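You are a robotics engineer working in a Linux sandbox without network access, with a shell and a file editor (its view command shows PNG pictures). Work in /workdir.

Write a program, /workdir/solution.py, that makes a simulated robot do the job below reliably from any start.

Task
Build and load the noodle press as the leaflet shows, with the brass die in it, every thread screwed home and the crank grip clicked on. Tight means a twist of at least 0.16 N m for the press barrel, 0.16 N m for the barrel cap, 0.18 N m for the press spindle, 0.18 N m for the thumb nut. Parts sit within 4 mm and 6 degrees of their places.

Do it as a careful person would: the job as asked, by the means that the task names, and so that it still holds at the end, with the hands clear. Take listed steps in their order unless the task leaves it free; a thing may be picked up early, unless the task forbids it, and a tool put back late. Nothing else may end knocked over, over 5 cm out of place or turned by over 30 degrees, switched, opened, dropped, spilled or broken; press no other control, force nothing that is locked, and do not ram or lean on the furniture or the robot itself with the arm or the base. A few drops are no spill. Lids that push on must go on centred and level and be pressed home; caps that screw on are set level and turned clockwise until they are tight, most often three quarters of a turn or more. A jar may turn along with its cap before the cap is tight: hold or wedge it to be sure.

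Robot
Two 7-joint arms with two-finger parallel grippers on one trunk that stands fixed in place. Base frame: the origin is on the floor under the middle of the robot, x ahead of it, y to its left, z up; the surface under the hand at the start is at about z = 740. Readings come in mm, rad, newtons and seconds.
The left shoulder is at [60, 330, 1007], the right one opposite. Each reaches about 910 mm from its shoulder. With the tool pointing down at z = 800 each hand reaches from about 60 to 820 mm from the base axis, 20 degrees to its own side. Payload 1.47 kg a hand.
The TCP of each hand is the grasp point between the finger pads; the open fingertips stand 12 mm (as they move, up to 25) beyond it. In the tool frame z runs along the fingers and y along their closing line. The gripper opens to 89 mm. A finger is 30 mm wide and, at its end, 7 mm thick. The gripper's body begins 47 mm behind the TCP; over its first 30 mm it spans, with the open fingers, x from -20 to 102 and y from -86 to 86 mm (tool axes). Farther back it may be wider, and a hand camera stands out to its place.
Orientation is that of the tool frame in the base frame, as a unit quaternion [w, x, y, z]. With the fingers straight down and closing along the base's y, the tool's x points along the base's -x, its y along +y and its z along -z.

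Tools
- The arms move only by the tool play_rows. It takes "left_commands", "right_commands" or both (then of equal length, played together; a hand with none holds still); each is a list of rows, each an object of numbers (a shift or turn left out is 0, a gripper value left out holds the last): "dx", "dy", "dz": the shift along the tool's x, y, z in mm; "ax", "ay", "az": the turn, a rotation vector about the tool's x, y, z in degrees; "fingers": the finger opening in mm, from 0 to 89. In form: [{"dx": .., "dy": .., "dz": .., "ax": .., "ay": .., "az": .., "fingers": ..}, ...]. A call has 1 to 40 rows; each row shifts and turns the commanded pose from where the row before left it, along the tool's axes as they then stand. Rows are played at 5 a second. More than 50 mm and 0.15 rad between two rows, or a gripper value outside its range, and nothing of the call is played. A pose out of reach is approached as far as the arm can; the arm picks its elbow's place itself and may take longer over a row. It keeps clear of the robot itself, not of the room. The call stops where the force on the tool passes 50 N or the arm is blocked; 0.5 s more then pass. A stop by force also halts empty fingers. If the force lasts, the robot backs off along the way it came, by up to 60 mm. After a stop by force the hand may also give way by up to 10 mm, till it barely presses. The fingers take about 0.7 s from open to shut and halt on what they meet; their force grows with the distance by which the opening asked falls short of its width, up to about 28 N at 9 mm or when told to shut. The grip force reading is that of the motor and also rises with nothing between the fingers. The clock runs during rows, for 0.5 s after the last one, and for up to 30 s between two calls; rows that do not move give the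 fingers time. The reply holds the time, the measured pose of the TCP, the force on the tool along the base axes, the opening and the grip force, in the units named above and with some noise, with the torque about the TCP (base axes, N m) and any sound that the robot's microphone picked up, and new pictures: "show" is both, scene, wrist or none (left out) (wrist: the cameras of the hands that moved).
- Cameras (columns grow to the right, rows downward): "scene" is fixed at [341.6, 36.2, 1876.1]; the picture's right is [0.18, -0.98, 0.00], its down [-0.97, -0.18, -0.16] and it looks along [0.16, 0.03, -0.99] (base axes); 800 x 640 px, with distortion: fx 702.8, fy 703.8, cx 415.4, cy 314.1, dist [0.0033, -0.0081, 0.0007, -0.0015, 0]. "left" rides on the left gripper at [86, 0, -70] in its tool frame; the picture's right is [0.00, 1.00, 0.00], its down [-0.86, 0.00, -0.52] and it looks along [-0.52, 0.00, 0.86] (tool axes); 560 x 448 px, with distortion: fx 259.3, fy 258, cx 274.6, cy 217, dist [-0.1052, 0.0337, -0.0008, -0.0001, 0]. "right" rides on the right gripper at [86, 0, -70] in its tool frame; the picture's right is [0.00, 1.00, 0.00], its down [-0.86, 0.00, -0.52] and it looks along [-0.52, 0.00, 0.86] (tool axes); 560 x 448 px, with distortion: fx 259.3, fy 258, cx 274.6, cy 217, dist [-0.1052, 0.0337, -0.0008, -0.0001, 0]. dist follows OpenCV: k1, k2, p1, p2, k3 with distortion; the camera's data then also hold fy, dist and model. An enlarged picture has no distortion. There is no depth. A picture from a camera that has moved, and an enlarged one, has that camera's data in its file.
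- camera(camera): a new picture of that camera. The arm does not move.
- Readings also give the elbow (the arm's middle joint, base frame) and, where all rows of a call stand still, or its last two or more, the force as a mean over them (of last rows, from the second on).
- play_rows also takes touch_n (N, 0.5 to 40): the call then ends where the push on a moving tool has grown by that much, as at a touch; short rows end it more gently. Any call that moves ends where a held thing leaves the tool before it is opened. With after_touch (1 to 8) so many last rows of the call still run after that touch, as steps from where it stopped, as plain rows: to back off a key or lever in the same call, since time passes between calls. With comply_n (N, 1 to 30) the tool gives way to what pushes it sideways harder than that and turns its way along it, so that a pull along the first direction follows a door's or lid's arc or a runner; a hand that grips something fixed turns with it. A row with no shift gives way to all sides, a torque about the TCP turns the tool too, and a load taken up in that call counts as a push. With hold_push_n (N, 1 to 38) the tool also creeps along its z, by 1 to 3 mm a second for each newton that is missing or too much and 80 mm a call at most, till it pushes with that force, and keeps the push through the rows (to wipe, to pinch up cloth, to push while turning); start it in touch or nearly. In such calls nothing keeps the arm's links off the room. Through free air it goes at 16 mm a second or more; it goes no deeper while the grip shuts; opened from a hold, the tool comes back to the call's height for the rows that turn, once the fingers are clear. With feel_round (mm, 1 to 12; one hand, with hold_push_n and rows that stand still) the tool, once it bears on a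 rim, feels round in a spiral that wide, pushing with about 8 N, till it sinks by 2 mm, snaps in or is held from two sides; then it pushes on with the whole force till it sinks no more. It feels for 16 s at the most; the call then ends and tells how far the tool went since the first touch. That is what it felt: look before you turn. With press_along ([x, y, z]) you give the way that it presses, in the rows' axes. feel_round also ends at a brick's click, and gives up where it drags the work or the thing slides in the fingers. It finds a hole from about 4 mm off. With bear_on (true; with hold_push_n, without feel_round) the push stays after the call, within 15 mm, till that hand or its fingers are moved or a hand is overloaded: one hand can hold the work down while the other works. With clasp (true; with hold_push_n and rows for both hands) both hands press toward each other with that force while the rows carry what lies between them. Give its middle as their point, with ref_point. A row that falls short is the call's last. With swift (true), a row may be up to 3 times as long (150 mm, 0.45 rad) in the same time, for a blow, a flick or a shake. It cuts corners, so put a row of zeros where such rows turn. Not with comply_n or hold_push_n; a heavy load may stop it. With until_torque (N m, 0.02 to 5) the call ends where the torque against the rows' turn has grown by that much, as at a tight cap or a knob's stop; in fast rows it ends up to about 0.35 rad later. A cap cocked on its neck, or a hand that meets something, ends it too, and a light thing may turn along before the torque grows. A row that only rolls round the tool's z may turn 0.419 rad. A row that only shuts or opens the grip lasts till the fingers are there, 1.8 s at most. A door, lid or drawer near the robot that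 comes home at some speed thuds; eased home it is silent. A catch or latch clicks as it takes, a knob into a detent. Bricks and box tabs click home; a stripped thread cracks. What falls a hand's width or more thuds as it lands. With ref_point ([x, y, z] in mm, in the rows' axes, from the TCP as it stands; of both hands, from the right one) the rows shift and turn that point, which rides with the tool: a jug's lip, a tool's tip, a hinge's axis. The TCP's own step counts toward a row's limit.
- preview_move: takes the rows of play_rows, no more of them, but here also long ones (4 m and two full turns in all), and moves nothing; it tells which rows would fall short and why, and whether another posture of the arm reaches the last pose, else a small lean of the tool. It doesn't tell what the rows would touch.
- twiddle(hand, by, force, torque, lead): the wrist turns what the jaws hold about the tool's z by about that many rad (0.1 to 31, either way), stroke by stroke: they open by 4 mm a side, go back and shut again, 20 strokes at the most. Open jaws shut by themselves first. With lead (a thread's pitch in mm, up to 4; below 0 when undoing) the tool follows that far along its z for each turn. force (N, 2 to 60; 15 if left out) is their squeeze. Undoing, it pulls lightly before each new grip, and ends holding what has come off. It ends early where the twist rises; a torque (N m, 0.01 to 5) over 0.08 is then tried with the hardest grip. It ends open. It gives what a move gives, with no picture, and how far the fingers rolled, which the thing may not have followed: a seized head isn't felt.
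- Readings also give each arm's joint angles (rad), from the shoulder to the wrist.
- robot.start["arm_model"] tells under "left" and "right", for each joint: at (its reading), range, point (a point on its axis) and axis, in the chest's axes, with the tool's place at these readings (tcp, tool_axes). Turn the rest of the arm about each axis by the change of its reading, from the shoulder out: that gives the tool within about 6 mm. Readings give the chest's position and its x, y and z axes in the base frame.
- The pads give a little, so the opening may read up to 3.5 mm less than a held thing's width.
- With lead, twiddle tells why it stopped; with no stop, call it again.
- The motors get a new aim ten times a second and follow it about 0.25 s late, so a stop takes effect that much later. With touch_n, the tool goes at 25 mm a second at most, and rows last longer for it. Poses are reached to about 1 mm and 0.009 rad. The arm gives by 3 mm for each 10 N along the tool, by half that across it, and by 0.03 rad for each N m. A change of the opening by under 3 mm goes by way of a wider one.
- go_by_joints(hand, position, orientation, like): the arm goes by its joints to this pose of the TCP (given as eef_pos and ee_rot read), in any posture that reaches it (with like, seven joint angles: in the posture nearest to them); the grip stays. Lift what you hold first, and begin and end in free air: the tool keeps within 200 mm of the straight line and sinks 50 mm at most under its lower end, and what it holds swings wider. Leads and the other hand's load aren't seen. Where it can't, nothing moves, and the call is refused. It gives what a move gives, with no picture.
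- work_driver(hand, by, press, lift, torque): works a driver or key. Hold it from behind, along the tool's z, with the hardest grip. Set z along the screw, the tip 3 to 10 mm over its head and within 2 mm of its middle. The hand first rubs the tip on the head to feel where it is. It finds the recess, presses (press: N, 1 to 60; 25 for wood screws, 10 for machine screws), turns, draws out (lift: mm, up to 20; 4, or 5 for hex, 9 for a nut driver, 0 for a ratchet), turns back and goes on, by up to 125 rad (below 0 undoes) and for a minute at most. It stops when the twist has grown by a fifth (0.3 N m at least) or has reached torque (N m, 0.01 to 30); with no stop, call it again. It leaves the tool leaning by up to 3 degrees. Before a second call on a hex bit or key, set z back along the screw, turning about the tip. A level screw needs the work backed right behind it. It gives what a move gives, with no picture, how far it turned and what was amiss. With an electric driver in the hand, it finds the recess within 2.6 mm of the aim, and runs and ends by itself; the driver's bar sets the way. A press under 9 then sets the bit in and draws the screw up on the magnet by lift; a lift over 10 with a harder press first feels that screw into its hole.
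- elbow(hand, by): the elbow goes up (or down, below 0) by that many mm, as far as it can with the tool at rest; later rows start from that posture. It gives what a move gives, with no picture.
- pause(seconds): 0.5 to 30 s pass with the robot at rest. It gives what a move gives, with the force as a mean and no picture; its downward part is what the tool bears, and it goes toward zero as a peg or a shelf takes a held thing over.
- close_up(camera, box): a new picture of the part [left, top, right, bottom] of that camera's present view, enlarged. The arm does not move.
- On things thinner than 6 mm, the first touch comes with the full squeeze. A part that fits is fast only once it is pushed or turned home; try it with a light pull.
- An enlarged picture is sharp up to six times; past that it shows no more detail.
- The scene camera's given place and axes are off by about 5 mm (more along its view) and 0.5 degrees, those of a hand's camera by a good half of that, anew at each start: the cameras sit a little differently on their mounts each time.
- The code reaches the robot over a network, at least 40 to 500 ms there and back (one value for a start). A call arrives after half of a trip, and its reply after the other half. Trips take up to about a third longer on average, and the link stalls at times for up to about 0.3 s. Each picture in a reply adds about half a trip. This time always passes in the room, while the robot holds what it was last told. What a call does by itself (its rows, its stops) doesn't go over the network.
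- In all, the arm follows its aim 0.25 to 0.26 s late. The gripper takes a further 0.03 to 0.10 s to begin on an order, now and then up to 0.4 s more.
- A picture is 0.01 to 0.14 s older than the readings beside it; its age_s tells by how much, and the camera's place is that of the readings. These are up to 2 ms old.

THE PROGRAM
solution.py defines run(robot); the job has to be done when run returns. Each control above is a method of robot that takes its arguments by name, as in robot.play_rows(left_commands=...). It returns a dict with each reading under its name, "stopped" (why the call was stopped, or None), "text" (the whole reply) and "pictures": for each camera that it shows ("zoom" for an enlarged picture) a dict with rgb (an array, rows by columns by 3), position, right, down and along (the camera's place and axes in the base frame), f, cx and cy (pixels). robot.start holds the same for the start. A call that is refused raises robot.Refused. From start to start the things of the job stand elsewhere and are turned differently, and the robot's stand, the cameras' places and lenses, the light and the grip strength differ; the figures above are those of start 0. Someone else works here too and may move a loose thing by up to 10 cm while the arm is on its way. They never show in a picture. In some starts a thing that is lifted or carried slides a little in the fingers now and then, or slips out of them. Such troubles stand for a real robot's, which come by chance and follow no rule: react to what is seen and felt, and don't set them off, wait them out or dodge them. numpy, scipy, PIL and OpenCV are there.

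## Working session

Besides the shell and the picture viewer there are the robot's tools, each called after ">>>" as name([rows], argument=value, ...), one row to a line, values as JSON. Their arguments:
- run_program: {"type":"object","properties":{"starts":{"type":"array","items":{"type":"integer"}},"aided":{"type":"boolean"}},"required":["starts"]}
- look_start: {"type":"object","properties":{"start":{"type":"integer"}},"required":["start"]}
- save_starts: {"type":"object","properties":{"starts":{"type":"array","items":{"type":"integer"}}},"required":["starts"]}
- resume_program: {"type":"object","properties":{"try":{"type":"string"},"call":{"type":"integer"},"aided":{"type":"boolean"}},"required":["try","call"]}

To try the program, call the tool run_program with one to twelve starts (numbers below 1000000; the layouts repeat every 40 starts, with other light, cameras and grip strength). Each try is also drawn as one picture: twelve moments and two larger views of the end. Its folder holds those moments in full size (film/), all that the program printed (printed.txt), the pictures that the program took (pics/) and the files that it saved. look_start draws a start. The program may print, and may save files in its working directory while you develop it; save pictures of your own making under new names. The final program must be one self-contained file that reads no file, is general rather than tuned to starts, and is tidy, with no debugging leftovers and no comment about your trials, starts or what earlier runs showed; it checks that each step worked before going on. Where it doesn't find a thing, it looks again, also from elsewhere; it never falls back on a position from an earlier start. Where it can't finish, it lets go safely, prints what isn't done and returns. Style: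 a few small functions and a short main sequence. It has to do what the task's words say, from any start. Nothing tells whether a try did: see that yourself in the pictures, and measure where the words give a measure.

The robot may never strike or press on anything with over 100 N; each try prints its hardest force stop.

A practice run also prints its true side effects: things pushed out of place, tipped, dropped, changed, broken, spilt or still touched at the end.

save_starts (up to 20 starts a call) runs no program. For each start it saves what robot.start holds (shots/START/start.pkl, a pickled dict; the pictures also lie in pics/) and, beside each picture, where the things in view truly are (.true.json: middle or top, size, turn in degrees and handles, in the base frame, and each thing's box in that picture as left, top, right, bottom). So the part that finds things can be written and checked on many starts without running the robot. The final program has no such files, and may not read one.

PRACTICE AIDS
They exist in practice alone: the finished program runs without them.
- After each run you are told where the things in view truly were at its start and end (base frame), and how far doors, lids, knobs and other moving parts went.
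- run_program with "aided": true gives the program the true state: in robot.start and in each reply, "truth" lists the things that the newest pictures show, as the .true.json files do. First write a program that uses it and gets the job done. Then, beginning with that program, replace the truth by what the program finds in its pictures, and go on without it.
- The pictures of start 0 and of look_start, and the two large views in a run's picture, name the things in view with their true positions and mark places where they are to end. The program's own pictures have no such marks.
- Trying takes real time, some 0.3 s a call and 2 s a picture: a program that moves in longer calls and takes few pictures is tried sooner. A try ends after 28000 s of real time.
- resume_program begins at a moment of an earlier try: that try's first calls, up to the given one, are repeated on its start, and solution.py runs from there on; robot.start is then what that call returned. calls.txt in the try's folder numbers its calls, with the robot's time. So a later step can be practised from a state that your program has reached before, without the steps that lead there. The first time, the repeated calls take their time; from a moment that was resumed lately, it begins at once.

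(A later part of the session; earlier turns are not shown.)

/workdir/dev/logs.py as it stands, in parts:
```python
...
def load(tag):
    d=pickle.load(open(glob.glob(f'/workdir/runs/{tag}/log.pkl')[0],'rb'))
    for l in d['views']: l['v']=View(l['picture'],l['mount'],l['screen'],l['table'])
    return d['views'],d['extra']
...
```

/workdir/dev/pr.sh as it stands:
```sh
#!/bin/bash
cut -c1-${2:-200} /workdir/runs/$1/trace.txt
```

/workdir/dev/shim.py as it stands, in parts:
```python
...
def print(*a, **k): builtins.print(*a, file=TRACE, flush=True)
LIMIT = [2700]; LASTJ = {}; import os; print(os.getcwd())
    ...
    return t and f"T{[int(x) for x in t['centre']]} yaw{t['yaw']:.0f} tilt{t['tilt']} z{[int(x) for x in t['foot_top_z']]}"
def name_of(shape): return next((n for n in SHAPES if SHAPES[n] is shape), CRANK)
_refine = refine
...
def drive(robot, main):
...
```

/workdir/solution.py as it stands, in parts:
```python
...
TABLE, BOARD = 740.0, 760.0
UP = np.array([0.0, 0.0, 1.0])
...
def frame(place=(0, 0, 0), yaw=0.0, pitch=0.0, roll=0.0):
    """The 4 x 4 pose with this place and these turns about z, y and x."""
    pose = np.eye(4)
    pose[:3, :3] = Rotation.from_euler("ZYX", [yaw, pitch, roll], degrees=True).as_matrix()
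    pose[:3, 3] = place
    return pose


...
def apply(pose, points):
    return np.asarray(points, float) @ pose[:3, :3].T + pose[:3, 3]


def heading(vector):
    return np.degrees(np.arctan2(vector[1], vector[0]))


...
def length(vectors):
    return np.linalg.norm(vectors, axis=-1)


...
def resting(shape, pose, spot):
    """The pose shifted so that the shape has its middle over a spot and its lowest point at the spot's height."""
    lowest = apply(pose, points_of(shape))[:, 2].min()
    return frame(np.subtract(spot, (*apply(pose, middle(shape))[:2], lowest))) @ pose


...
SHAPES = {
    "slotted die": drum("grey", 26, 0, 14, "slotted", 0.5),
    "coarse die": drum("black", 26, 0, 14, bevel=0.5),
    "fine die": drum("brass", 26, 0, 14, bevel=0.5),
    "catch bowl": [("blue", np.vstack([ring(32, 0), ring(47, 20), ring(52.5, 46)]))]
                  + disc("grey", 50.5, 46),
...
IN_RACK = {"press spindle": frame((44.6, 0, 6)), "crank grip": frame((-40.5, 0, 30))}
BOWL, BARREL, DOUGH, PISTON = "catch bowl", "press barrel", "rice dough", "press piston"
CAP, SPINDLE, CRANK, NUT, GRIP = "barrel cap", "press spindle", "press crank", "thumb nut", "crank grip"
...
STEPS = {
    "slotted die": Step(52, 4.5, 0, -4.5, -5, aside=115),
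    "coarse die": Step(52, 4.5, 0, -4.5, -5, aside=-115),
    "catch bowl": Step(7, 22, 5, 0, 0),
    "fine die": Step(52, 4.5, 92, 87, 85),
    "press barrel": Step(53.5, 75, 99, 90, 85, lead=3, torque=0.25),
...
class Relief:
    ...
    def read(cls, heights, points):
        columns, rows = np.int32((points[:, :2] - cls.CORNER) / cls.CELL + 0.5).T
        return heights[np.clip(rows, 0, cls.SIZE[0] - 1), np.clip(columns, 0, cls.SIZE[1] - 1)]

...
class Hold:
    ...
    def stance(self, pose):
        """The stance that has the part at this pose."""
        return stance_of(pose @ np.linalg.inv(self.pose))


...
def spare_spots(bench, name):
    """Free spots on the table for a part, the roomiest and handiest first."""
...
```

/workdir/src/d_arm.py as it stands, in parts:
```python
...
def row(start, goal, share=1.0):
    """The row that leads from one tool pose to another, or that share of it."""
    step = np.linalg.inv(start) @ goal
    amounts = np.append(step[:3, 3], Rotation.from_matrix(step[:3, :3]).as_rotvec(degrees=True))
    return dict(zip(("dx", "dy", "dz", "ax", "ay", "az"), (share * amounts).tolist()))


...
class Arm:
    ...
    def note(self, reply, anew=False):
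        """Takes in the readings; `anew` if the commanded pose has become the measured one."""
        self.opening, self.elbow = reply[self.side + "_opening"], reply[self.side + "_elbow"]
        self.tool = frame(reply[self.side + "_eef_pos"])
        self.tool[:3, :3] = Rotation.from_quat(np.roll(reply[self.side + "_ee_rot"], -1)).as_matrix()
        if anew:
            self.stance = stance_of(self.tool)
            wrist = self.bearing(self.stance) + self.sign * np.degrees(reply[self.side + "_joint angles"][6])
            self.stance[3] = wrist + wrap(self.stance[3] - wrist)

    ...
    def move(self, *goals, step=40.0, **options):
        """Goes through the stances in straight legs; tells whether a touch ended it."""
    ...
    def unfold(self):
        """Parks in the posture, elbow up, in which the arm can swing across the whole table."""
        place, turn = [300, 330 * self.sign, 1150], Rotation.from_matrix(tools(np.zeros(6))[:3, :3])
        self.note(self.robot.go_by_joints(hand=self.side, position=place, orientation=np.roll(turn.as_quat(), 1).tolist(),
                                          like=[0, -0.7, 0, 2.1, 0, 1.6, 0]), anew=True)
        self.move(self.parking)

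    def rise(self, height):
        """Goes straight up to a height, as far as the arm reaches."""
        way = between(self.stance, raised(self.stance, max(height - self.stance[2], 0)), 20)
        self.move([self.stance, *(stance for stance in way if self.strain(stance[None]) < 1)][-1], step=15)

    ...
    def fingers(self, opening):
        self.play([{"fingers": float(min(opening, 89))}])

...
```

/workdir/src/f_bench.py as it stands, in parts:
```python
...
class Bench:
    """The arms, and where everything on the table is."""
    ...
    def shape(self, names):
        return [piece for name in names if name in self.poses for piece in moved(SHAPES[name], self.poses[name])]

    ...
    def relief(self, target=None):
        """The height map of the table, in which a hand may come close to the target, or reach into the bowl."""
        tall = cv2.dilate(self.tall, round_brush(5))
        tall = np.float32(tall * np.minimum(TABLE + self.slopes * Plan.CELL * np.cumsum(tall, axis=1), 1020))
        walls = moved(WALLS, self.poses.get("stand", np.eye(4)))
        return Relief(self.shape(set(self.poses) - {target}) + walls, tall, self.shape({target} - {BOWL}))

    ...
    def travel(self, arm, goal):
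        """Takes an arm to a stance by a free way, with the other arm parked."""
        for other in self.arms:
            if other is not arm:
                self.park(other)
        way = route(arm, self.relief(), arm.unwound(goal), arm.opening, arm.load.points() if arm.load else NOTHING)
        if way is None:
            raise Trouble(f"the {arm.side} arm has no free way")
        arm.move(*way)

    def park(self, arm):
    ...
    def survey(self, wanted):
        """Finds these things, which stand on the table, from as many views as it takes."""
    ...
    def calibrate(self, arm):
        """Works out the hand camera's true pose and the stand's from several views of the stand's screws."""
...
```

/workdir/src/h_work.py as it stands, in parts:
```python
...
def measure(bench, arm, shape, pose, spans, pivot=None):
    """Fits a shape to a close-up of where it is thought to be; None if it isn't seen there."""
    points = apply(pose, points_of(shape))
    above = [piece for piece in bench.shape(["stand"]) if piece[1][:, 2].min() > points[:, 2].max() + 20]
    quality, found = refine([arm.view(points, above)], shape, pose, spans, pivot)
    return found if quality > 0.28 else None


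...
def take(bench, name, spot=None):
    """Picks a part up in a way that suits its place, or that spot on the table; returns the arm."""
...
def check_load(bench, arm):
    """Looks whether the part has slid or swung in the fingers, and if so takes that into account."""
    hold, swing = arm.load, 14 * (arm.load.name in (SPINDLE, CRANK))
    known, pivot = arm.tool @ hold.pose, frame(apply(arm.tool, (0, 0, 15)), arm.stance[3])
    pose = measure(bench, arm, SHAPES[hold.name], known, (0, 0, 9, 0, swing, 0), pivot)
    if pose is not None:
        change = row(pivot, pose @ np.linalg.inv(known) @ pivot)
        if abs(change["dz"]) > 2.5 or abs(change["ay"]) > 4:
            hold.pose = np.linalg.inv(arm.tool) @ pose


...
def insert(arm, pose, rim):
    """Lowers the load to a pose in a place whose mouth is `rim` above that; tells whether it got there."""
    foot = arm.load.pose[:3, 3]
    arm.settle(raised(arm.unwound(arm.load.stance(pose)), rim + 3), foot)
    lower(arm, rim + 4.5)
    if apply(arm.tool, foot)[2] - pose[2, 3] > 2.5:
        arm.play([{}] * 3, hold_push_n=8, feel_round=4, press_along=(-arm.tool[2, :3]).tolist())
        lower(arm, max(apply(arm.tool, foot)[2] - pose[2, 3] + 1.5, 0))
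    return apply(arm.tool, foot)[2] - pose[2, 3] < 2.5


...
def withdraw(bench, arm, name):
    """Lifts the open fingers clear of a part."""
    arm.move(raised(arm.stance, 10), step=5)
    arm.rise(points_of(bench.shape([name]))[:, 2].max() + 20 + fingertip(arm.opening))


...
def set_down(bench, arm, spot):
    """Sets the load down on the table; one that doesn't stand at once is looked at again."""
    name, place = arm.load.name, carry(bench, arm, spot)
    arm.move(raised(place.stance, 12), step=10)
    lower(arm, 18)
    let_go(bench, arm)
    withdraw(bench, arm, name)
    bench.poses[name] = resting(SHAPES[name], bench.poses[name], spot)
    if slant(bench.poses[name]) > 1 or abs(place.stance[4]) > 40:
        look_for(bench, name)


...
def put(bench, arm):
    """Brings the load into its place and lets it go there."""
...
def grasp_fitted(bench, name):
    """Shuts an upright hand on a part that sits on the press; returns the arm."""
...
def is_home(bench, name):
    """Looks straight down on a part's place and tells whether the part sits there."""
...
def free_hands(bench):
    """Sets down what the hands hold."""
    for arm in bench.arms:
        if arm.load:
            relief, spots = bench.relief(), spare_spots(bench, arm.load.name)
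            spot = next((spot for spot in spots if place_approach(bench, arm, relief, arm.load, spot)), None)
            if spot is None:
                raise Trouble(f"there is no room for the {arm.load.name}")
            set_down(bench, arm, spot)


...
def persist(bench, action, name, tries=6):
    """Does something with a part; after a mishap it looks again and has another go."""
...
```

```bash
cd /workdir; python - <<'E'
def sub(f,a,b,n=1):
    s=open(f).read(); assert a in s,(f,a); open(f,'w').write(s.replace(a,b,n))
sub('src/h_work.py','''    """Looks whether the part has slid or swung in the fingers, and if so takes that into account."""
    hold, swing = arm.load, 14 * (arm.load.name in (SPINDLE, CRANK))
    known, pivot = arm.tool @ hold.pose, frame(apply(arm.tool, (0, 0, 15)), arm.stance[3])
    pose = measure(bench, arm, SHAPES[hold.name], known, (0, 0, 9, 0, swing, 0), pivot)
    if pose is not None:
        change = row(pivot, pose @ np.linalg.inv(known) @ pivot)
        if abs(change["dz"]) > 2.5 or abs(change["ay"]) > 4:
            hold.pose = np.linalg.inv(arm.tool) @ pose
''','''    """Looks whether the part has slid down in the fingers, and if so takes that into account."""
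    known = arm.tool @ arm.load.pose
    pose = measure(bench, arm, SHAPES[arm.load.name], frame(-3 * UP) @ known, (0, 0, 6, 0, 0, 0))
    if pose is not None and pose[2, 3] < known[2, 3] - 2.5:
        arm.load.pose = np.linalg.inv(arm.tool) @ pose
''')
sub('src/h_work.py','''    return apply(arm.tool, foot)[2] - pose[2, 3] < 2.5
''','''    return apply(arm.tool, foot)[2] - pose[2, 3] < max(2.5, rim / 4)
''')
sub('src/h_work.py','''            relief, spots = bench.relief(), spare_spots(bench, arm.load.name)
''','''            relief = bench.relief()
            spots = [spot + height * UP for height in (0, 5, 12) for spot in spare_spots(bench, arm.load.name)]
''')
sub('src/h_work.py','''resting(SHAPES[name], bench.poses[name], spot)
''','''resting(SHAPES[name], bench.poses[name], (*spot[:2], TABLE))
''')
sub('src/d_arm.py','''        self.opening, self.elbow = reply[self.side + "_opening"], reply[self.side + "_elbow"]
''','''        self.opening, self.elbow = reply[self.side + "_opening"], reply[self.side + "_elbow"]
        self.joints = np.degrees(reply[self.side + "_joint angles"])
''')
sub('src/d_arm.py','''self.sign * np.degrees(reply[self.side + "_joint angles"][6])''','''self.sign * self.joints[6]''')
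sub('src/d_arm.py','''    def rise(self''','''    def lift_elbow(self):
        """Brings the elbow back up if it has swivelled aside, which in time would wind the arm up."""
        if abs(self.joints[2]) > 17:
            self.note(self.robot.elbow(hand=self.side, by=150))

    def rise(self''')
sub('src/f_bench.py','''        arm.move(*way)
''','''        arm.lift_elbow()
        arm.move(*way)
        arm.lift_elbow()
''')
sub('dev/shim.py','''def name_of(shape): return next((n for n in SHAPES if SHAPES[n] is shape), CRANK)''','''def name_of(shape): return next((n for n in SHAPES if SHAPES[n] is shape), DOUGH if shape[0][0] == 'shade' else CRANK)
START = int(os.getcwd().split('start')[-1])''')
E
cat > dev/x4.py <<'E'
# experiment: what happens to the spindle while the nut is screwed on; how the elbow behaves
def yaws(tag, arm=None):
    ROBOT[0].camera(camera='scene')
    if arm: ROBOT[0].camera(camera=arm.side)
    print(tag, f't{NOW[0]:.0f}', [(n[-5:], TRUTH[n]['yaw'], TRUTH[n]['tilt'], TRUTH[n]['centre'][2]) for n in (CAP, SPINDLE, CRANK, NUT) if n in TRUTH])
def curve(arm, sign, count, stepdeg=1.0, limit=0.3):
    out = []
    for i in range(count):
        r = ROBOT[0].play_rows(**{arm.side + '_commands': [{'az': sign * stepdeg}, {}, {}]}); arm.note(r)
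        out.append((round(heading(arm.tool[:3, 0]), 1), r[arm.side + '_ft_torque'][2]))
        if abs(out[-1][1]) > limit: break
    arm.note(r, anew=True)
    print('curve', sign, ' '.join(f'{a}:{b}' for a, b in out))
def main(bench):
    for arm in bench.arms: arm.unfold()
    bench.survey([name for name in SHAPES if name not in IN_RACK])
    for arm in bench.arms: bench.calibrate(arm)
    global STEPS
    for n in ('slotted die', 'coarse die', BOWL, DOUGH, PISTON): STEPS.pop(n)
    for name in ('fine die', BARREL, CAP, SPINDLE): persist(bench, fit, name)
    yaws('spindle tight')
    arm = grasp_fitted(bench, SPINDLE); yaws('gripped', arm)
    if START % 2:
        curve(arm, 1, 25); yaws('turned on', arm)
    else:
        curve(arm, -1, 14); yaws('turned back', arm); curve(arm, 1, 40, limit=0.27); yaws('turned on', arm)
    arm.fingers(38); yaws('open', arm); withdraw(bench, arm, SPINDLE)
    persist(bench, fit, CRANK); yaws('crank on')
    put(bench, take(bench, NUT)); yaws('nut on')
    arm = grasp_fitted(bench, NUT)
    for i in range(20):
        r = bench.robot.twiddle(hand=arm.side, by=5, force=20, torque=0.27, lead=1.25); arm.note(r, anew=True)
        yaws(f'tw{i}', arm)
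        if r['stopped']: break
    arm.fingers(0); yaws('gripped', arm); curve(arm, 1, 25, limit=0.4); yaws('nut turned on', arm); arm.fingers(41); yaws('open', arm)
    withdraw(bench, arm, NUT)
    is_home(bench, NUT); yaws('end')
_travel = Bench.travel
def _trav(self, arm, goal):
    _travel(self, arm, goal); print('   travel', arm.side, arm.stance.round(), 'J', LASTJ[arm.side])
Bench.travel = _trav
_lift = Arm.lift_elbow
def _lft(self):
    a, t, tool = self.joints.copy(), NOW[0], self.tool.copy(); _lift(self)
    if NOW[0] > t: print('   elbow', self.side, np.radians(a), '->', LASTJ[self.side], f'{NOW[0]-t:.1f}s moved {length((tool-self.tool)[:3,3]):.1f}')
Arm.lift_elbow = _lft
def run(robot):
    LIMIT[0] = 1750
    drive(robot, main if START in (41, 46, 86, 81) else job)
E
bash dev/build.sh dev/shim.py dev/x4.py; python -c "import ast;ast.parse(open('solution.py').read())"
```

```text
(no output)
```

>>> run_program(starts=[41,46,81,50,52,3,4,5], aided=true)

```text
start 41: the program crashed; ended at 724 s after 323 calls; force stops 0; side effects: none; picture: runs/028_start41/film.png
truly, at the start (base frame, mm): catch bowl middle [371.0, 175.0, 763.0], turned -103.0 degrees; fine die middle [653.0, 138.0, 747.0], turned -89.0 degrees; slotted die middle [549.0, 338.0, 747.0], turned -172.0 degrees; coarse die middle [619.0, 251.0, 747.0], turned 90.0 degrees; rice dough middle [377.0, -244.0, 769.0], turned 168.0 degrees; press piston middle [803.0, -287.0, 755.0], turned 12.0 degrees; press crank middle [643.0, -295.0, 759.0], turned 87.0 degrees; press barrel middle [377.0, -43.0, 792.0], turned 158.0 degrees; barrel cap middle [375.0, -374.0, 754.0], turned -113.0 degrees; press spindle middle [661.0, -65.0, 799.0], turned -101.0 degrees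; thumb nut middle [733.0, -177.0, 747.0], turned 70.0 degrees; crank grip middle [644.0, -148.0, 791.0], turned -101.0 degrees; dough saucer middle [490.0, -280.0, 747.0], turned -90.0 degrees; spindle rack middle [652.0, -109.0, 761.0], turned -101.0 degrees
truly, at the end (base frame, mm): catch bowl middle [371.0, 175.0, 763.0], turned -103.0 degrees; fine die middle [515.0, -49.0, 852.0], turned -121.0 degrees; slotted die middle [549.0, 338.0, 747.0], turned -172.0 degrees; coarse die middle [619.0, 251.0, 747.0], turned 90.0 degrees; rice dough middle [377.0, -244.0, 769.0], turned 168.0 degrees; press piston middle [803.0, -287.0, 755.0], turned 12.0 degrees; press crank middle [515.0, -86.0, 1044.0], turned -90.0 degrees; press barrel middle [515.0, -50.0, 898.0], turned -37.0 degrees; barrel cap middle [515.0, -50.0, 952.0], turned -69.0 degrees; press spindle middle [515.0, -50.0, 1001.0], turned -98.0 degrees; thumb nut middle [878.0, -282.0, 747.0], turned 177.0 degrees; crank grip middle [644.0, -148.0, 791.0], turned -101.0 degrees; spindle rack middle [652.0, -109.0, 761.0], turned -101.0 degrees; dough saucer middle [490.0, -280.0, 747.0], turned -90.0 degrees
Traceback (most recent call last):
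  File "solution.py", line 1680, in run
    drive(robot, main if START in (41, 46, 86, 81) else job)
    ~~~~~^^^^^^^^^^^^^^^^^^^^^^^^^^^^^^^^^^^^^^^^^^^^^^^^^^^
  File "solution.py", line 1629, in drive
    line = f"{end} t{NOW[0]:.0f} r{time.time() - T0:.0f} events {len(EVENTS)} " + (verdict(bench) if 'stand' in bench.poses else '')
                                                                                   ~~~~~~~^^^^^^^
  File "solution.py", line 1618, in verdict
    want = apply(bench.poses['stand'], (0, STEPS[n].aside + {CRANK: -34, GRIP: -70}.get(n, 0), 0)); want[2] = z
                                           ~~~~~^^^
KeyError: 'slotted die'

start 46: the program crashed; ended at 1076 s after 447 calls; force stops 0; side effects: np nut is still touched; picture: runs/028_start46/film.png
truly, at the start (base frame, mm): catch bowl middle [353.0, -5.0, 763.0], turned -77.0 degrees; fine die middle [443.0, 244.0, 747.0], turned 149.0 degrees; slotted die middle [617.0, 225.0, 747.0], turned 73.0 degrees; coarse die middle [645.0, 114.0, 747.0], turned -126.0 degrees; rice dough middle [306.0, -166.0, 769.0], turned 113.0 degrees; press piston middle [638.0, -400.0, 755.0], turned -3.0 degrees; press crank middle [532.0, -476.0, 759.0], turned 92.0 degrees; press barrel middle [665.0, -143.0, 792.0], turned -14.0 degrees; barrel cap middle [785.0, -121.0, 754.0], turned -104.0 degrees; press spindle middle [620.0, -240.0, 799.0], turned -66.0 degrees; thumb nut middle [819.0, -284.0, 747.0], turned 18.0 degrees; crank grip middle [655.0, -318.0, 791.0], turned -66.0 degrees; dough saucer middle [490.0, -330.0, 747.0], turned -90.0 degrees; spindle rack middle [638.0, -281.0, 761.0], turned -66.0 degrees
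truly, at the end (base frame, mm): catch bowl middle [353.0, -5.0, 763.0], turned -77.0 degrees; fine die middle [514.0, -99.0, 852.0], turned 120.0 degrees; slotted die middle [617.0, 225.0, 747.0], turned 73.0 degrees; rice dough middle [306.0, -166.0, 769.0], turned 113.0 degrees; press piston middle [638.0, -400.0, 755.0], turned -3.0 degrees; press crank middle [508.0, -133.0, 1047.0], turned -102.0 degrees; press barrel middle [515.0, -100.0, 898.0], turned -178.0 degrees; barrel cap middle [515.0, -100.0, 952.0], turned -88.0 degrees; press spindle middle [515.0, -100.0, 1001.0], turned -59.0 degrees; thumb nut middle [515.0, -100.0, 1048.0], turned -24.0 degrees; crank grip middle [655.0, -318.0, 791.0], turned -66.0 degrees; spindle rack middle [639.0, -282.0, 761.0], turned -66.0 degrees; dough saucer middle [490.0, -330.0, 747.0], turned -90.0 degrees
Traceback (most recent call last):
  File "solution.py", line 1680, in run
    drive(robot, main if START in (41, 46, 86, 81) else job)
    ~~~~~^^^^^^^^^^^^^^^^^^^^^^^^^^^^^^^^^^^^^^^^^^^^^^^^^^^
  File "solution.py", line 1629, in drive
    line = f"{end} t{NOW[0]:.0f} r{time.time() - T0:.0f} events {len(EVENTS)} " + (verdict(bench) if 'stand' in bench.poses else '')
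                                                                                   ~~~~~~~^^^^^^^
  File "solution.py", line 1618, in verdict
    want = apply(bench.poses['stand'], (0, STEPS[n].aside + {CRANK: -34, GRIP: -70}.get(n, 0), 0)); want[2] = z
                                           ~~~~~^^^
KeyError: 'slotted die'

start 81: the program crashed; ended at 943 s after 405 calls; force stops 0; side effects: none; picture: runs/028_start81/film.png
truly, at the start (base frame, mm): catch bowl middle [371.0, 175.0, 763.0], turned -103.0 degrees; fine die middle [653.0, 138.0, 747.0], turned -89.0 degrees; slotted die middle [549.0, 338.0, 747.0], turned -172.0 degrees; coarse die middle [619.0, 251.0, 747.0], turned 90.0 degrees; rice dough middle [377.0, -244.0, 769.0], turned 168.0 degrees; press piston middle [803.0, -287.0, 755.0], turned 12.0 degrees; press crank middle [643.0, -295.0, 759.0], turned 87.0 degrees; press barrel middle [377.0, -43.0, 792.0], turned 158.0 degrees; barrel cap middle [375.0, -374.0, 754.0], turned -113.0 degrees; press spindle middle [661.0, -65.0, 799.0], turned -101.0 degrees; thumb nut middle [733.0, -177.0, 747.0], turned 70.0 degrees; crank grip middle [644.0, -148.0, 791.0], turned -101.0 degrees; dough saucer middle [490.0, -280.0, 747.0], turned -90.0 degrees; spindle rack middle [652.0, -109.0, 761.0], turned -101.0 degrees
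truly, at the end (base frame, mm): catch bowl middle [371.0, 175.0, 763.0], turned -103.0 degrees; fine die middle [515.0, -49.0, 852.0], turned -121.0 degrees; slotted die middle [549.0, 338.0, 747.0], turned -172.0 degrees; coarse die middle [619.0, 251.0, 747.0], turned 90.0 degrees; rice dough middle [377.0, -244.0, 769.0], turned 168.0 degrees; press piston middle [803.0, -287.0, 755.0], turned 12.0 degrees; press crank middle [517.0, -84.0, 1047.0], turned -88.0 degrees; press barrel middle [515.0, -50.0, 898.0], turned -38.0 degrees; barrel cap middle [515.0, -50.0, 952.0], turned -76.0 degrees; press spindle middle [515.0, -50.0, 1001.0], turned -95.0 degrees; thumb nut middle [515.0, -50.0, 1048.0], turned 57.0 degrees; crank grip middle [644.0, -149.0, 791.0], turned -101.0 degrees
Traceback (most recent call last):
  File "solution.py", line 1680, in run
    drive(robot, main if START in (41, 46, 86, 81) else job)
    ~~~~~^^^^^^^^^^^^^^^^^^^^^^^^^^^^^^^^^^^^^^^^^^^^^^^^^^^
  File "solution.py", line 1629, in drive
    line = f"{end} t{NOW[0]:.0f} r{time.time() - T0:.0f} events {len(EVENTS)} " + (verdict(bench) if 'stand' in bench.poses else '')
                                                                                   ~~~~~~~^^^^^^^
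  File "solution.py", line 1618, in verdict
    want = apply(bench.poses['stand'], (0, STEPS[n].aside + {CRANK: -34, GRIP: -70}.get(n, 0), 0)); want[2] = z
                                           ~~~~~^^^
KeyError: 'slotted die'

start 50: the program ran to its end; ended at 1125 s after 488 calls; force stops 0; side effects: np nut is still touched; picture: runs/028_start50/film.png
truly, at the start (base frame, mm): catch bowl middle [384.0, 182.0, 763.0], turned -116.0 degrees; fine die middle [783.0, -38.0, 747.0], turned 104.0 degrees; slotted die middle [364.0, 326.0, 747.0], turned 47.0 degrees; coarse die middle [718.0, 278.0, 747.0], turned 37.0 degrees; rice dough middle [395.0, -60.0, 769.0], turned 166.0 degrees; press piston middle [623.0, -443.0, 755.0], turned 131.0 degrees; press crank middle [757.0, -310.0, 759.0], turned 97.0 degrees; press barrel middle [570.0, 393.0, 792.0], turned -164.0 degrees; barrel cap middle [512.0, -515.0, 754.0], turned 57.0 degrees; press spindle middle [651.0, -150.0, 799.0], turned -97.0 degrees; thumb nut middle [702.0, 74.0, 747.0], turned 22.0 degrees; crank grip middle [640.0, -234.0, 791.0], turned -97.0 degrees; dough saucer middle [490.0, -280.0, 747.0], turned -90.0 degrees
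truly, at the end (base frame, mm): catch bowl middle [517.0, -50.0, 783.0], turned -175.0 degrees; slotted die middle [514.0, 64.0, 762.0], turned 107.0 degrees; coarse die middle [515.0, -164.0, 762.0], turned -82.0 degrees; press crank middle [516.0, -86.0, 1044.0], turned -89.0 degrees; press barrel middle [515.0, -50.0, 898.0], turned -24.0 degrees; barrel cap middle [515.0, -50.0, 953.0], turned 114.0 degrees; press spindle middle [515.0, -50.0, 1001.0], turned -151.0 degrees; thumb nut middle [515.0, -51.0, 1066.0], turned 22.0 degrees; crank grip middle [640.0, -234.0, 791.0], turned -97.0 degrees; spindle rack middle [645.0, -195.0, 761.0], turned -97.0 degrees; dough saucer middle [490.0, -280.0, 747.0], turned -90.0 degrees
RuntimeError('dev time limit') t1125 r1755 events 0 BAD crank[ 2 -2 -3]t8 nut[ 1 -1 18]t1 grip[ 126 -114 -270]t0 (3) crank yaw -89.0

start 52: the program ran to its end; ended at 1109 s after 477 calls; force stops 0; side effects: none; picture: runs/028_start52/film.png
truly, at the start (base frame, mm): catch bowl middle [559.0, 209.0, 763.0], turned 177.0 degrees; fine die middle [720.0, 385.0, 747.0], turned -46.0 degrees; slotted die middle [694.0, 52.0, 747.0], turned -60.0 degrees; coarse die middle [586.0, 345.0, 747.0], turned 58.0 degrees; rice dough middle [352.0, -43.0, 769.0], turned -8.0 degrees; press piston middle [781.0, -204.0, 755.0], turned 123.0 degrees; press crank middle [796.0, -303.0, 759.0], turned 154.0 degrees; press barrel middle [812.0, 10.0, 792.0], turned 90.0 degrees; barrel cap middle [457.0, 41.0, 754.0], turned 48.0 degrees; press spindle middle [690.0, -48.0, 799.0], turned -84.0 degrees; thumb nut middle [694.0, -216.0, 747.0], turned -169.0 degrees; crank grip middle [699.0, -132.0, 791.0], turned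 -84.0 degrees; dough saucer middle [540.0, -230.0, 747.0], turned -90.0 degrees; spindle rack middle [695.0, -92.0, 761.0], turned -84.0 degrees
truly, at the end (base frame, mm): catch bowl middle [566.0, -1.0, 783.0], turned 164.0 degrees; slotted die middle [566.0, 114.0, 762.0], turned -105.0 degrees; coarse die middle [565.0, -115.0, 762.0], turned -62.0 degrees; press piston middle [564.0, 0.0, 932.0], turned 137.0 degrees; press crank middle [560.0, -33.0, 1047.0], turned -100.0 degrees; press barrel middle [565.0, 0.0, 898.0], turned -89.0 degrees; barrel cap middle [565.0, 0.0, 953.0], turned -86.0 degrees; press spindle middle [565.0, 0.0, 1001.0], turned -114.0 degrees; thumb nut middle [565.0, 0.0, 1048.0], turned -153.0 degrees; crank grip middle [699.0, -132.0, 791.0], turned -83.0 degrees; spindle rack middle [694.0, -93.0, 761.0], turned -83.0 degrees; dough saucer middle [540.0, -230.0, 747.0], turned -90.0 degrees
RuntimeError('dev time limit') t1108 r1827 events 0 BAD crank[-5  2  0]t0 grip[ 134  -61 -270]t0 (2) crank yaw -100.0

start 3: the program ran to its end; ended at 1142 s after 496 calls; force stops 0; side effects: none; picture: runs/028_start3/film.png
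truly, at the start (base frame, mm): catch bowl middle [413.0, 246.0, 763.0], turned 161.0 degrees; fine die middle [640.0, -2.0, 747.0], turned -60.0 degrees; slotted die middle [542.0, 298.0, 747.0], turned 37.0 degrees; coarse die middle [537.0, 147.0, 747.0], turned -52.0 degrees; rice dough middle [379.0, -95.0, 769.0], turned -126.0 degrees; press piston middle [324.0, -363.0, 755.0], turned 97.0 degrees; press crank middle [801.0, -360.0, 759.0], turned -50.0 degrees; press barrel middle [358.0, 94.0, 792.0], turned -3.0 degrees; barrel cap middle [678.0, -507.0, 754.0], turned 107.0 degrees; press spindle middle [667.0, -172.0, 799.0], turned -111.0 degrees; thumb nut middle [740.0, -144.0, 747.0], turned 171.0 degrees; crank grip middle [636.0, -251.0, 791.0], turned -111.0 degrees; dough saucer middle [490.0, -330.0, 747.0], turned -90.0 degrees; spindle rack middle [651.0, -214.0, 761.0], turned -111.0 degrees
truly, at the end (base frame, mm): catch bowl middle [516.0, -100.0, 783.0], turned 68.0 degrees; slotted die middle [515.0, 13.0, 762.0], turned 126.0 degrees; coarse die middle [515.0, -216.0, 762.0], turned -23.0 degrees; rice dough middle [514.0, -100.0, 888.0], turned -112.0 degrees; press crank middle [517.0, -134.0, 1047.0], turned -88.0 degrees; press barrel middle [515.0, -100.0, 898.0], turned 146.0 degrees; barrel cap middle [515.0, -100.0, 953.0], turned 161.0 degrees; press spindle middle [515.0, -100.0, 1001.0], turned -159.0 degrees; thumb nut middle [515.0, -100.0, 1048.0], turned -44.0 degrees; crank grip middle [636.0, -251.0, 791.0], turned -111.0 degrees; spindle rack middle [650.0, -214.0, 761.0], turned -111.0 degrees; dough saucer middle [490.0, -330.0, 747.0], turned -90.0 degrees
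RuntimeError('dev time limit') t1142 r1867 events 0 BAD grip[ 122  -81 -270]t0 (1) crank yaw -88.0

start 4: the program ran to its end; ended at 1107 s after 545 calls; force stops 0; side effects: none; picture: runs/028_start4/film.png
truly, at the start (base frame, mm): catch bowl middle [388.0, 207.0, 763.0], turned -14.0 degrees; fine die middle [682.0, 288.0, 747.0], turned -52.0 degrees; slotted die middle [544.0, 390.0, 747.0], turned 78.0 degrees; coarse die middle [595.0, 233.0, 747.0], turned -98.0 degrees; rice dough middle [676.0, 102.0, 769.0], turned 151.0 degrees; press piston middle [643.0, -258.0, 755.0], turned -128.0 degrees; press crank middle [365.0, -352.0, 759.0], turned -76.0 degrees; press barrel middle [559.0, 484.0, 792.0], turned 15.0 degrees; barrel cap middle [563.0, -417.0, 754.0], turned -16.0 degrees; press spindle middle [720.0, -6.0, 799.0], turned -110.0 degrees; thumb nut middle [581.0, -178.0, 747.0], turned 156.0 degrees; crank grip middle [691.0, -86.0, 791.0], turned -110.0 degrees; dough saucer middle [490.0, -180.0, 747.0], turned -90.0 degrees; spindle rack middle [705.0, -49.0, 761.0], turned -110.0 degrees
truly, at the end (base frame, mm): catch bowl middle [517.0, 50.0, 783.0], turned -96.0 degrees; slotted die middle [514.0, 164.0, 762.0], turned -27.0 degrees; coarse die middle [514.0, -65.0, 762.0], turned 143.0 degrees; press crank middle [514.0, 14.0, 1043.0], turned -92.0 degrees; press barrel middle [515.0, 50.0, 898.0], turned 151.0 degrees; barrel cap middle [515.0, 50.0, 953.0], turned 43.0 degrees; press spindle middle [515.0, 50.0, 1001.0], turned -141.0 degrees; thumb nut middle [581.0, -178.0, 747.0], turned 156.0 degrees; crank grip middle [691.0, -86.0, 791.0], turned -109.0 degrees
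RuntimeError('dev time limit') t1103 r1760 events 1 BAD crank[-1 -3 -4]t10 nut[  66 -229 -301]t0 grip[ 176  -67 -270]t0 (3) crank yaw -92.0

start 5: the program ran to its end; ended at 1122 s after 527 calls; force stops 0; side effects: none; picture: runs/028_start5/film.png
truly, at the start (base frame, mm): catch bowl middle [517.0, 178.0, 763.0], turned 106.0 degrees; fine die middle [681.0, 73.0, 747.0], turned -98.0 degrees; slotted die middle [502.0, 291.0, 747.0], turned 89.0 degrees; coarse die middle [639.0, 162.0, 747.0], turned -145.0 degrees; rice dough middle [325.0, -332.0, 769.0], turned -43.0 degrees; press piston middle [462.0, -439.0, 755.0], turned -90.0 degrees; press crank middle [673.0, -35.0, 759.0], turned 158.0 degrees; press barrel middle [574.0, 391.0, 792.0], turned -173.0 degrees; barrel cap middle [594.0, -284.0, 754.0], turned -101.0 degrees; press spindle middle [701.0, -121.0, 799.0], turned -82.0 degrees; thumb nut middle [795.0, -48.0, 747.0], turned -10.0 degrees; crank grip middle [713.0, -205.0, 791.0], turned -82.0 degrees; dough saucer middle [490.0, -280.0, 747.0], turned -90.0 degrees
truly, at the end (base frame, mm): catch bowl middle [516.0, -50.0, 783.0], turned 43.0 degrees; slotted die middle [515.0, 65.0, 762.0], turned 165.0 degrees; coarse die middle [515.0, -166.0, 762.0], turned -116.0 degrees; rice dough middle [515.0, -51.0, 888.0], turned -34.0 degrees; press piston middle [515.0, -51.0, 932.0], turned -47.0 degrees; press crank middle [514.0, -86.0, 1043.0], turned -91.0 degrees; barrel cap middle [515.0, -50.0, 953.0], turned -60.0 degrees; press spindle middle [515.0, -50.0, 1001.0], turned -140.0 degrees; thumb nut middle [795.0, -48.0, 747.0], turned -10.0 degrees; crank grip middle [713.0, -205.0, 791.0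], turned -82.0 degrees
RuntimeError('dev time limit') t1107 r1775 events 2 BAD crank[-1 -2 -4]t10 nut[ 280    2 -301]t0 grip[ 198  -85 -270]t0 (3) crank yaw -91.0
```

```bash
cd /workdir; for t in 41 46 81; do echo == $t; bash dev/pr.sh 028_start$t 420 | grep -A200 '^spindle tight' | grep -v '^  File\|^    [a-z~^]\|^     *[~^]\|travel\|elbow\|took\|^take\|^insert\|see#' | sed "s/'//g; s/l cap/cap/; s/.0,/,/g" ; done
```

```text
== 41
spindle tight t557 [(cap, -65,, 952.0), (indle, -93,, 1001.0), (crank, 87,, 759.0), (b nut, 70,, 747.0)]
gripped t573 [(cap, -65,, 952.0), (indle, -93,, 1001.0), (crank, 87,, 759.0), (b nut, 70,, 747.0)]
curve 1 29.7:0.18 28.6:0.22 27.7:0.29 26.5:0.21 25.5:0.23 24.2:0.24 23.7:0.22 22.5:0.17 21.3:0.21 20.6:0.14 19.5:0.15 18.5:0.13 17.2:0.12 16.4:0.13 15.1:0.0 14.1:0.03 13.3:0.05 12.4:0.05 11.5:0.2 10.4:0.22 9.6:0.28 8.5:0.27 7.5:0.26 6.5:0.27 5.8:0.26
turned on t608 [(cap, -69,, 952.0), (indle, -98,, 1001.0), (crank, 87,, 759.0), (b nut, 70,, 747.0)]
open t611 [(cap, -69,, 952.0), (indle, -98,, 1001.0), (crank, 87,, 759.0), (b nut, 70,, 747.0)]
  inserted True [ 515.4  -49.7 1027.7] aim [ 515.8  -49.7 1028. ] J [ 0.3  0.2  0.3  1.6 -0.1  1.4 -1. ]
crank on t682 [(cap, -69,, 952.0), (indle, -98,, 1001.0), (crank, -90, 9, 1044.0), (b nut, 70,, 747.0)]
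   [318 t719] play_ro [639.8, -123.8, 1020.1] F [0, 0.3, 2.5] 0.1 heard: thud | stopped in row 11 (right hand): the held thing left the tool
!! the thumb nut slipped out of the fingers
Traceback (most recent call last):
<run_path>.Trouble: the thumb nut slipped out of the fingers

JOINTS [  -0.8   -1.1   -0.9    0.9   -0.5    0.4   -2.5 -389.7] [  1.4   1.    1.    2.8   0.3   2.    2.7 428.8]
== 46
spindle tight t659 [(cap, -88,, 952.0), (indle, -59,, 1001.0), (crank, 92,, 759.0), (b nut, 18,, 747.0)]
gripped t676 [(cap, -88,, 952.0), (indle, -59,, 1001.0), (crank, 92,, 759.0), (b nut, 18,, 747.0)]
curve -1 31.0:-0.25 32.0:-0.29 33.0:-0.27 33.9:-0.22 34.9:-0.28 35.9:-0.26 36.9:-0.22 38.0:-0.21 39.0:-0.25 40.0:-0.18 40.9:-0.2 41.9:-0.18 42.9:-0.19 44.2:-0.21
turned back t695 [(cap, -88,, 952.0), (indle, -45,, 1001.0), (crank, 92,, 759.0), (b nut, 18,, 747.0)]
curve 1 43.8:0.18 42.6:0.2 41.8:0.18 40.6:0.2 40.0:0.2 38.8:0.18 37.8:0.24 36.7:0.22 35.7:0.27 34.8:0.23 33.7:0.25 32.8:0.23 31.8:0.25 30.7:0.21 29.9:0.26 28.8:0.25 27.8:0.24 26.8:0.23 25.7:0.18 25.1:0.23 23.8:0.17 22.5:0.21 21.9:0.17 20.4:0.1 19.6:0.09 18.6:0.14 17.8:0.16 17.0:0.2 15.9:0.29
turned on t733 [(cap, -88,, 952.0), (indle, -59,, 1001.0), (crank, 92,, 759.0), (b nut, 18,, 747.0)]
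open t735 [(cap, -88,, 952.0), (indle, -59,, 1001.0), (crank, 92,, 759.0), (b nut, 18,, 747.0)]
  inserted True [ 515.   -99.8 1027.8] aim [ 515.1 -100.5 1028. ] J [ 0.3  0.1  0.2  1.7 -0.   1.4 -1.1]
crank on t802 [(cap, -88,, 952.0), (indle, -59,, 1001.0), (crank, -89, 8, 1044.0), (b nut, 18,, 747.0)]
   [394 t848] play_ro touch_n=4 [513, -101.3, 1079.1] F [0, 0.4, -0.4] 27.6 stopped in row 13 (right hand): TOUCH; the commanded pose now lies on the rows line, as far along as 
  inserted True [ 515.2 -100.1 1047.9] aim [ 515.1 -100.5 1048. ] J [ 0.1 -0.1  0.4  1.9  0.1  1.1 -0.1]
nut on t853 [(cap, -88,, 952.0), (indle, -59,, 1001.0), (crank, -90, 8, 1044.0), (b nut, 8,, 1055.0)]
   [415 t890] twiddle by=5 [514.9, -100, 1076.6] F [-1, 0.4, 0.1] 42.1 fingers rolled: 4.992 | strokes: 3
tw0 t890 [(cap, -88,, 952.0), (indle, -59,, 1001.0), (crank, -91, 8, 1044.0), (b nut, 81,, 1054.0)]
   [418 t918] twiddle by=5 [515, -99.9, 1075.4] F [-0.2, 0.1, -0.3] 42.1 fingers rolled: 4.992 | strokes: 3
tw1 t918 [(cap, -88,, 952.0), (indle, -59,, 1001.0), (crank, -92, 8, 1044.0), (b nut, 155,, 1053.0)]
   [421 t938] twiddle by=5 [515.1, -100.3, 1074.1] F [-0.2, 0.5, 0.0] 42.1 fingers rolled: 4.992 | strokes: 3
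tw2 t938 [(cap, -88,, 952.0), (indle, -59,, 1001.0), (crank, -94, 8, 1044.0), (b nut, -131,, 1052.0)]
   [424 t966] twiddle by=5 [514.8, -99.9, 1073.4] F [0, -0.4, -0.1] 42.1 fingers rolled: 4.992 | strokes: 3
tw3 t966 [(cap, -88,, 952.0), (indle, -59,, 1001.0), (crank, -98, 9, 1044.0), (b nut, -57,, 1051.0)]
   [427 t994] twiddle by=5 [515.4, -100.1, 1072.2] F [-0.1, 0.1, 0.8] 42.1 fingers rolled: 4.992 | strokes: 4
tw4 t994 [(cap, -88,, 952.0), (indle, -59,, 1001.0), (crank, -100, 7, 1045.0), (b nut, 17,, 1050.0)]
   [430 t1014] twiddle by=5 [515.4, -99.5, 1071.2] F [0.3, 0.2, -0.7] 42.1 fingers rolled: 4.992 | strokes: 3
tw5 t1014 [(cap, -88,, 952.0), (indle, -59,, 1001.0), (crank, -101, 4, 1046.0), (b nut, 92,, 1049.0)]
   [433 t1042] twiddle by=5 [515.3, -100.8, 1070.9] F [0.5, -0.3, 0.4] 42.1 fingers rolled: 4.992 | strokes: 3
tw6 t1042 [(cap, -88,, 952.0), (indle, -59,, 1001.0), (crank, -101, 2, 1047.0), (b nut, 166,, 1048.0)]
   [436 t1068] twiddle by=5 [515.7, -99.5, 1070.9] F [0.1, -0.3, 0.0] 42.1 fingers rolled: 3.456 | strokes: 4 | stopped: the twist at the wrist rose to the torque asked for
tw7 t1068 [(cap, -88,, 952.0), (indle, -59,, 1001.0), (crank, -102,, 1047.0), (b nut, -23,, 1048.0)]
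gripped t1070 [(cap, -88,, 952.0), (indle, -59,, 1001.0), (crank, -102,, 1047.0), (b nut, -23,, 1048.0)]
curve 1 43.2:0.32 42.3:0.4 41.6:0.48
nut turned on t1074 [(cap, -88,, 952.0), (indle, -59,, 1001.0), (crank, -102,, 1047.0), (b nut, -24,, 1048.0)]
Traceback (most recent call last):
RuntimeError: dev time limit

JOINTS [  -1.    -1.2   -0.8    0.7   -0.5    0.4   -2.7 -447. ] [  1.1   1.2   1.    2.5   0.3   2.1   2.6 473.3]
== 81
spindle tight t579 [(cap, -72,, 952.0), (indle, -89,, 1001.0), (crank, 87,, 759.0), (b nut, 70,, 747.0)]
gripped t593 [(cap, -72,, 952.0), (indle, -89,, 1001.0), (crank, 87,, 759.0), (b nut, 70,, 747.0)]
curve 1 29.3:0.22 28.1:0.23 27.2:0.2 26.4:0.3 25.3:0.27 24.2:0.26 23.1:0.22 22.3:0.3 21.2:0.24 20.2:0.27 19.1:0.23 18.3:0.21 17.2:0.23 16.0:0.09 15.1:0.08 13.9:0.14 13.3:0.19 12.2:0.28 11.3:0.32
turned on t616 [(cap, -74,, 952.0), (indle, -94,, 1001.0), (crank, 87,, 759.0), (b nut, 70,, 747.0)]
open t618 [(cap, -74,, 952.0), (indle, -94,, 1001.0), (crank, 87,, 759.0), (b nut, 70,, 747.0)]
  inserted True [ 515.1  -49.9 1027.9] aim [ 515.4  -50.3 1028. ] J [ 0.2  0.2  0.4  1.6 -0.1  1.4 -1. ]
crank on t682 [(cap, -74,, 952.0), (indle, -94,, 1001.0), (crank, -89, 8, 1044.0), (b nut, 70,, 747.0)]
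  inserted True [ 514.8  -50.2 1047.8] aim [ 515.4  -50.3 1048. ] J [ 0.3  0.2  0.3  1.5 -0.1  1.5  0.1]
nut on t733 [(cap, -74,, 952.0), (indle, -94,, 1001.0), (crank, -88, 8, 1044.0), (b nut, 85,, 1055.0)]
   [363 t753] twiddle by=5 [514.7, -49.6, 1075.3] F [-1.1, -0.2, -0.1] 44.5 fingers rolled: 4.992 | strokes: 3
tw0 t753 [(cap, -74,, 952.0), (indle, -94,, 1001.0), (crank, -85, 9, 1044.0), (b nut, 159,, 1054.0)]
   [366 t780] twiddle by=5 [515.3, -50.1, 1074.0] F [0.1, 0.1, -0.2] 44.5 fingers rolled: 4.992 | strokes: 3
tw1 t780 [(cap, -74,, 952.0), (indle, -94,, 1001.0), (crank, -82, 11, 1043.0), (b nut, -127,, 1053.0)]
   [369 t800] twiddle by=5 [515.3, -50.5, 1072.8] F [-0.4, -0.2, 0.8] 44.5 fingers rolled: 4.992 | strokes: 3
tw2 t800 [(cap, -74,, 952.0), (indle, -94,, 1001.0), (crank, -81, 12, 1043.0), (b nut, -53,, 1052.0)]
   [372 t827] twiddle by=5 [515.3, -49.7, 1071.7] F [-1, -1.1, -0.4] 44.5 fingers rolled: 4.992 | strokes: 3
tw3 t827 [(cap, -74,, 952.0), (indle, -94,, 1001.0), (crank, -81, 9, 1044.0), (b nut, 23,, 1051.0)]
   [375 t855] twiddle by=5 [515.4, -49.5, 1070.0] F [-0.1, -0.3, 0.1] 44.2 fingers rolled: 4.992 | strokes: 4
tw4 t855 [(cap, -74,, 952.0), (indle, -94,, 1001.0), (crank, -83, 7, 1045.0), (b nut, 107,, 1050.0)]
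   [378 t874] twiddle by=5 [514.9, -49.1, 1068.4] F [-0.4, 0.6, -0.9] 41.8 fingers rolled: 4.992 | strokes: 3
tw5 t874 [(cap, -74,, 952.0), (indle, -94,, 1001.0), (crank, -85, 4, 1046.0), (b nut, -178,, 1049.0)]
   [381 t902] twiddle by=5 [515.3, -49.2, 1067.5] F [0.6, -0.2, -0.3] 41.8 fingers rolled: 4.992 | strokes: 3
tw6 t902 [(cap, -74,, 952.0), (indle, -94,, 1001.0), (crank, -86, 2, 1047.0), (b nut, -104,, 1048.0)]
   [384 t929] twiddle by=5 [515.2, -49.5, 1066.3] F [0.5, -0.6, 0.3] 41.8 fingers rolled: 3.334 | strokes: 4 | stopped: the twist at the wrist rose to the torque asked for
tw7 t929 [(cap, -75,, 952.0), (indle, -95,, 1001.0), (crank, -87,, 1047.0), (b nut, 58,, 1048.0)]
gripped t930 [(cap, -75,, 952.0), (indle, -95,, 1001.0), (crank, -87,, 1047.0), (b nut, 58,, 1048.0)]
curve 1 35.4:0.24 34.4:0.27 33.6:0.42
nut turned on t934 [(cap, -76,, 952.0), (indle, -96,, 1001.0), (crank, -88,, 1047.0), (b nut, 57,, 1048.0)]
open t936 [(cap, -76,, 952.0), (indle, -95,, 1001.0), (crank, -88,, 1047.0), (b nut, 57,, 1048.0)]
end t941 [(cap, -76,, 952.0), (indle, -95,, 1001.0), (crank, -88,, 1047.0), (b nut, 57,, 1048.0)]
JOINTS [  -1.    -1.1   -0.8    1.    -0.5    0.4   -2.4 -450.6] [  1.4   1.    1.    2.8   0.3   2.    2.7 412.7]
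```

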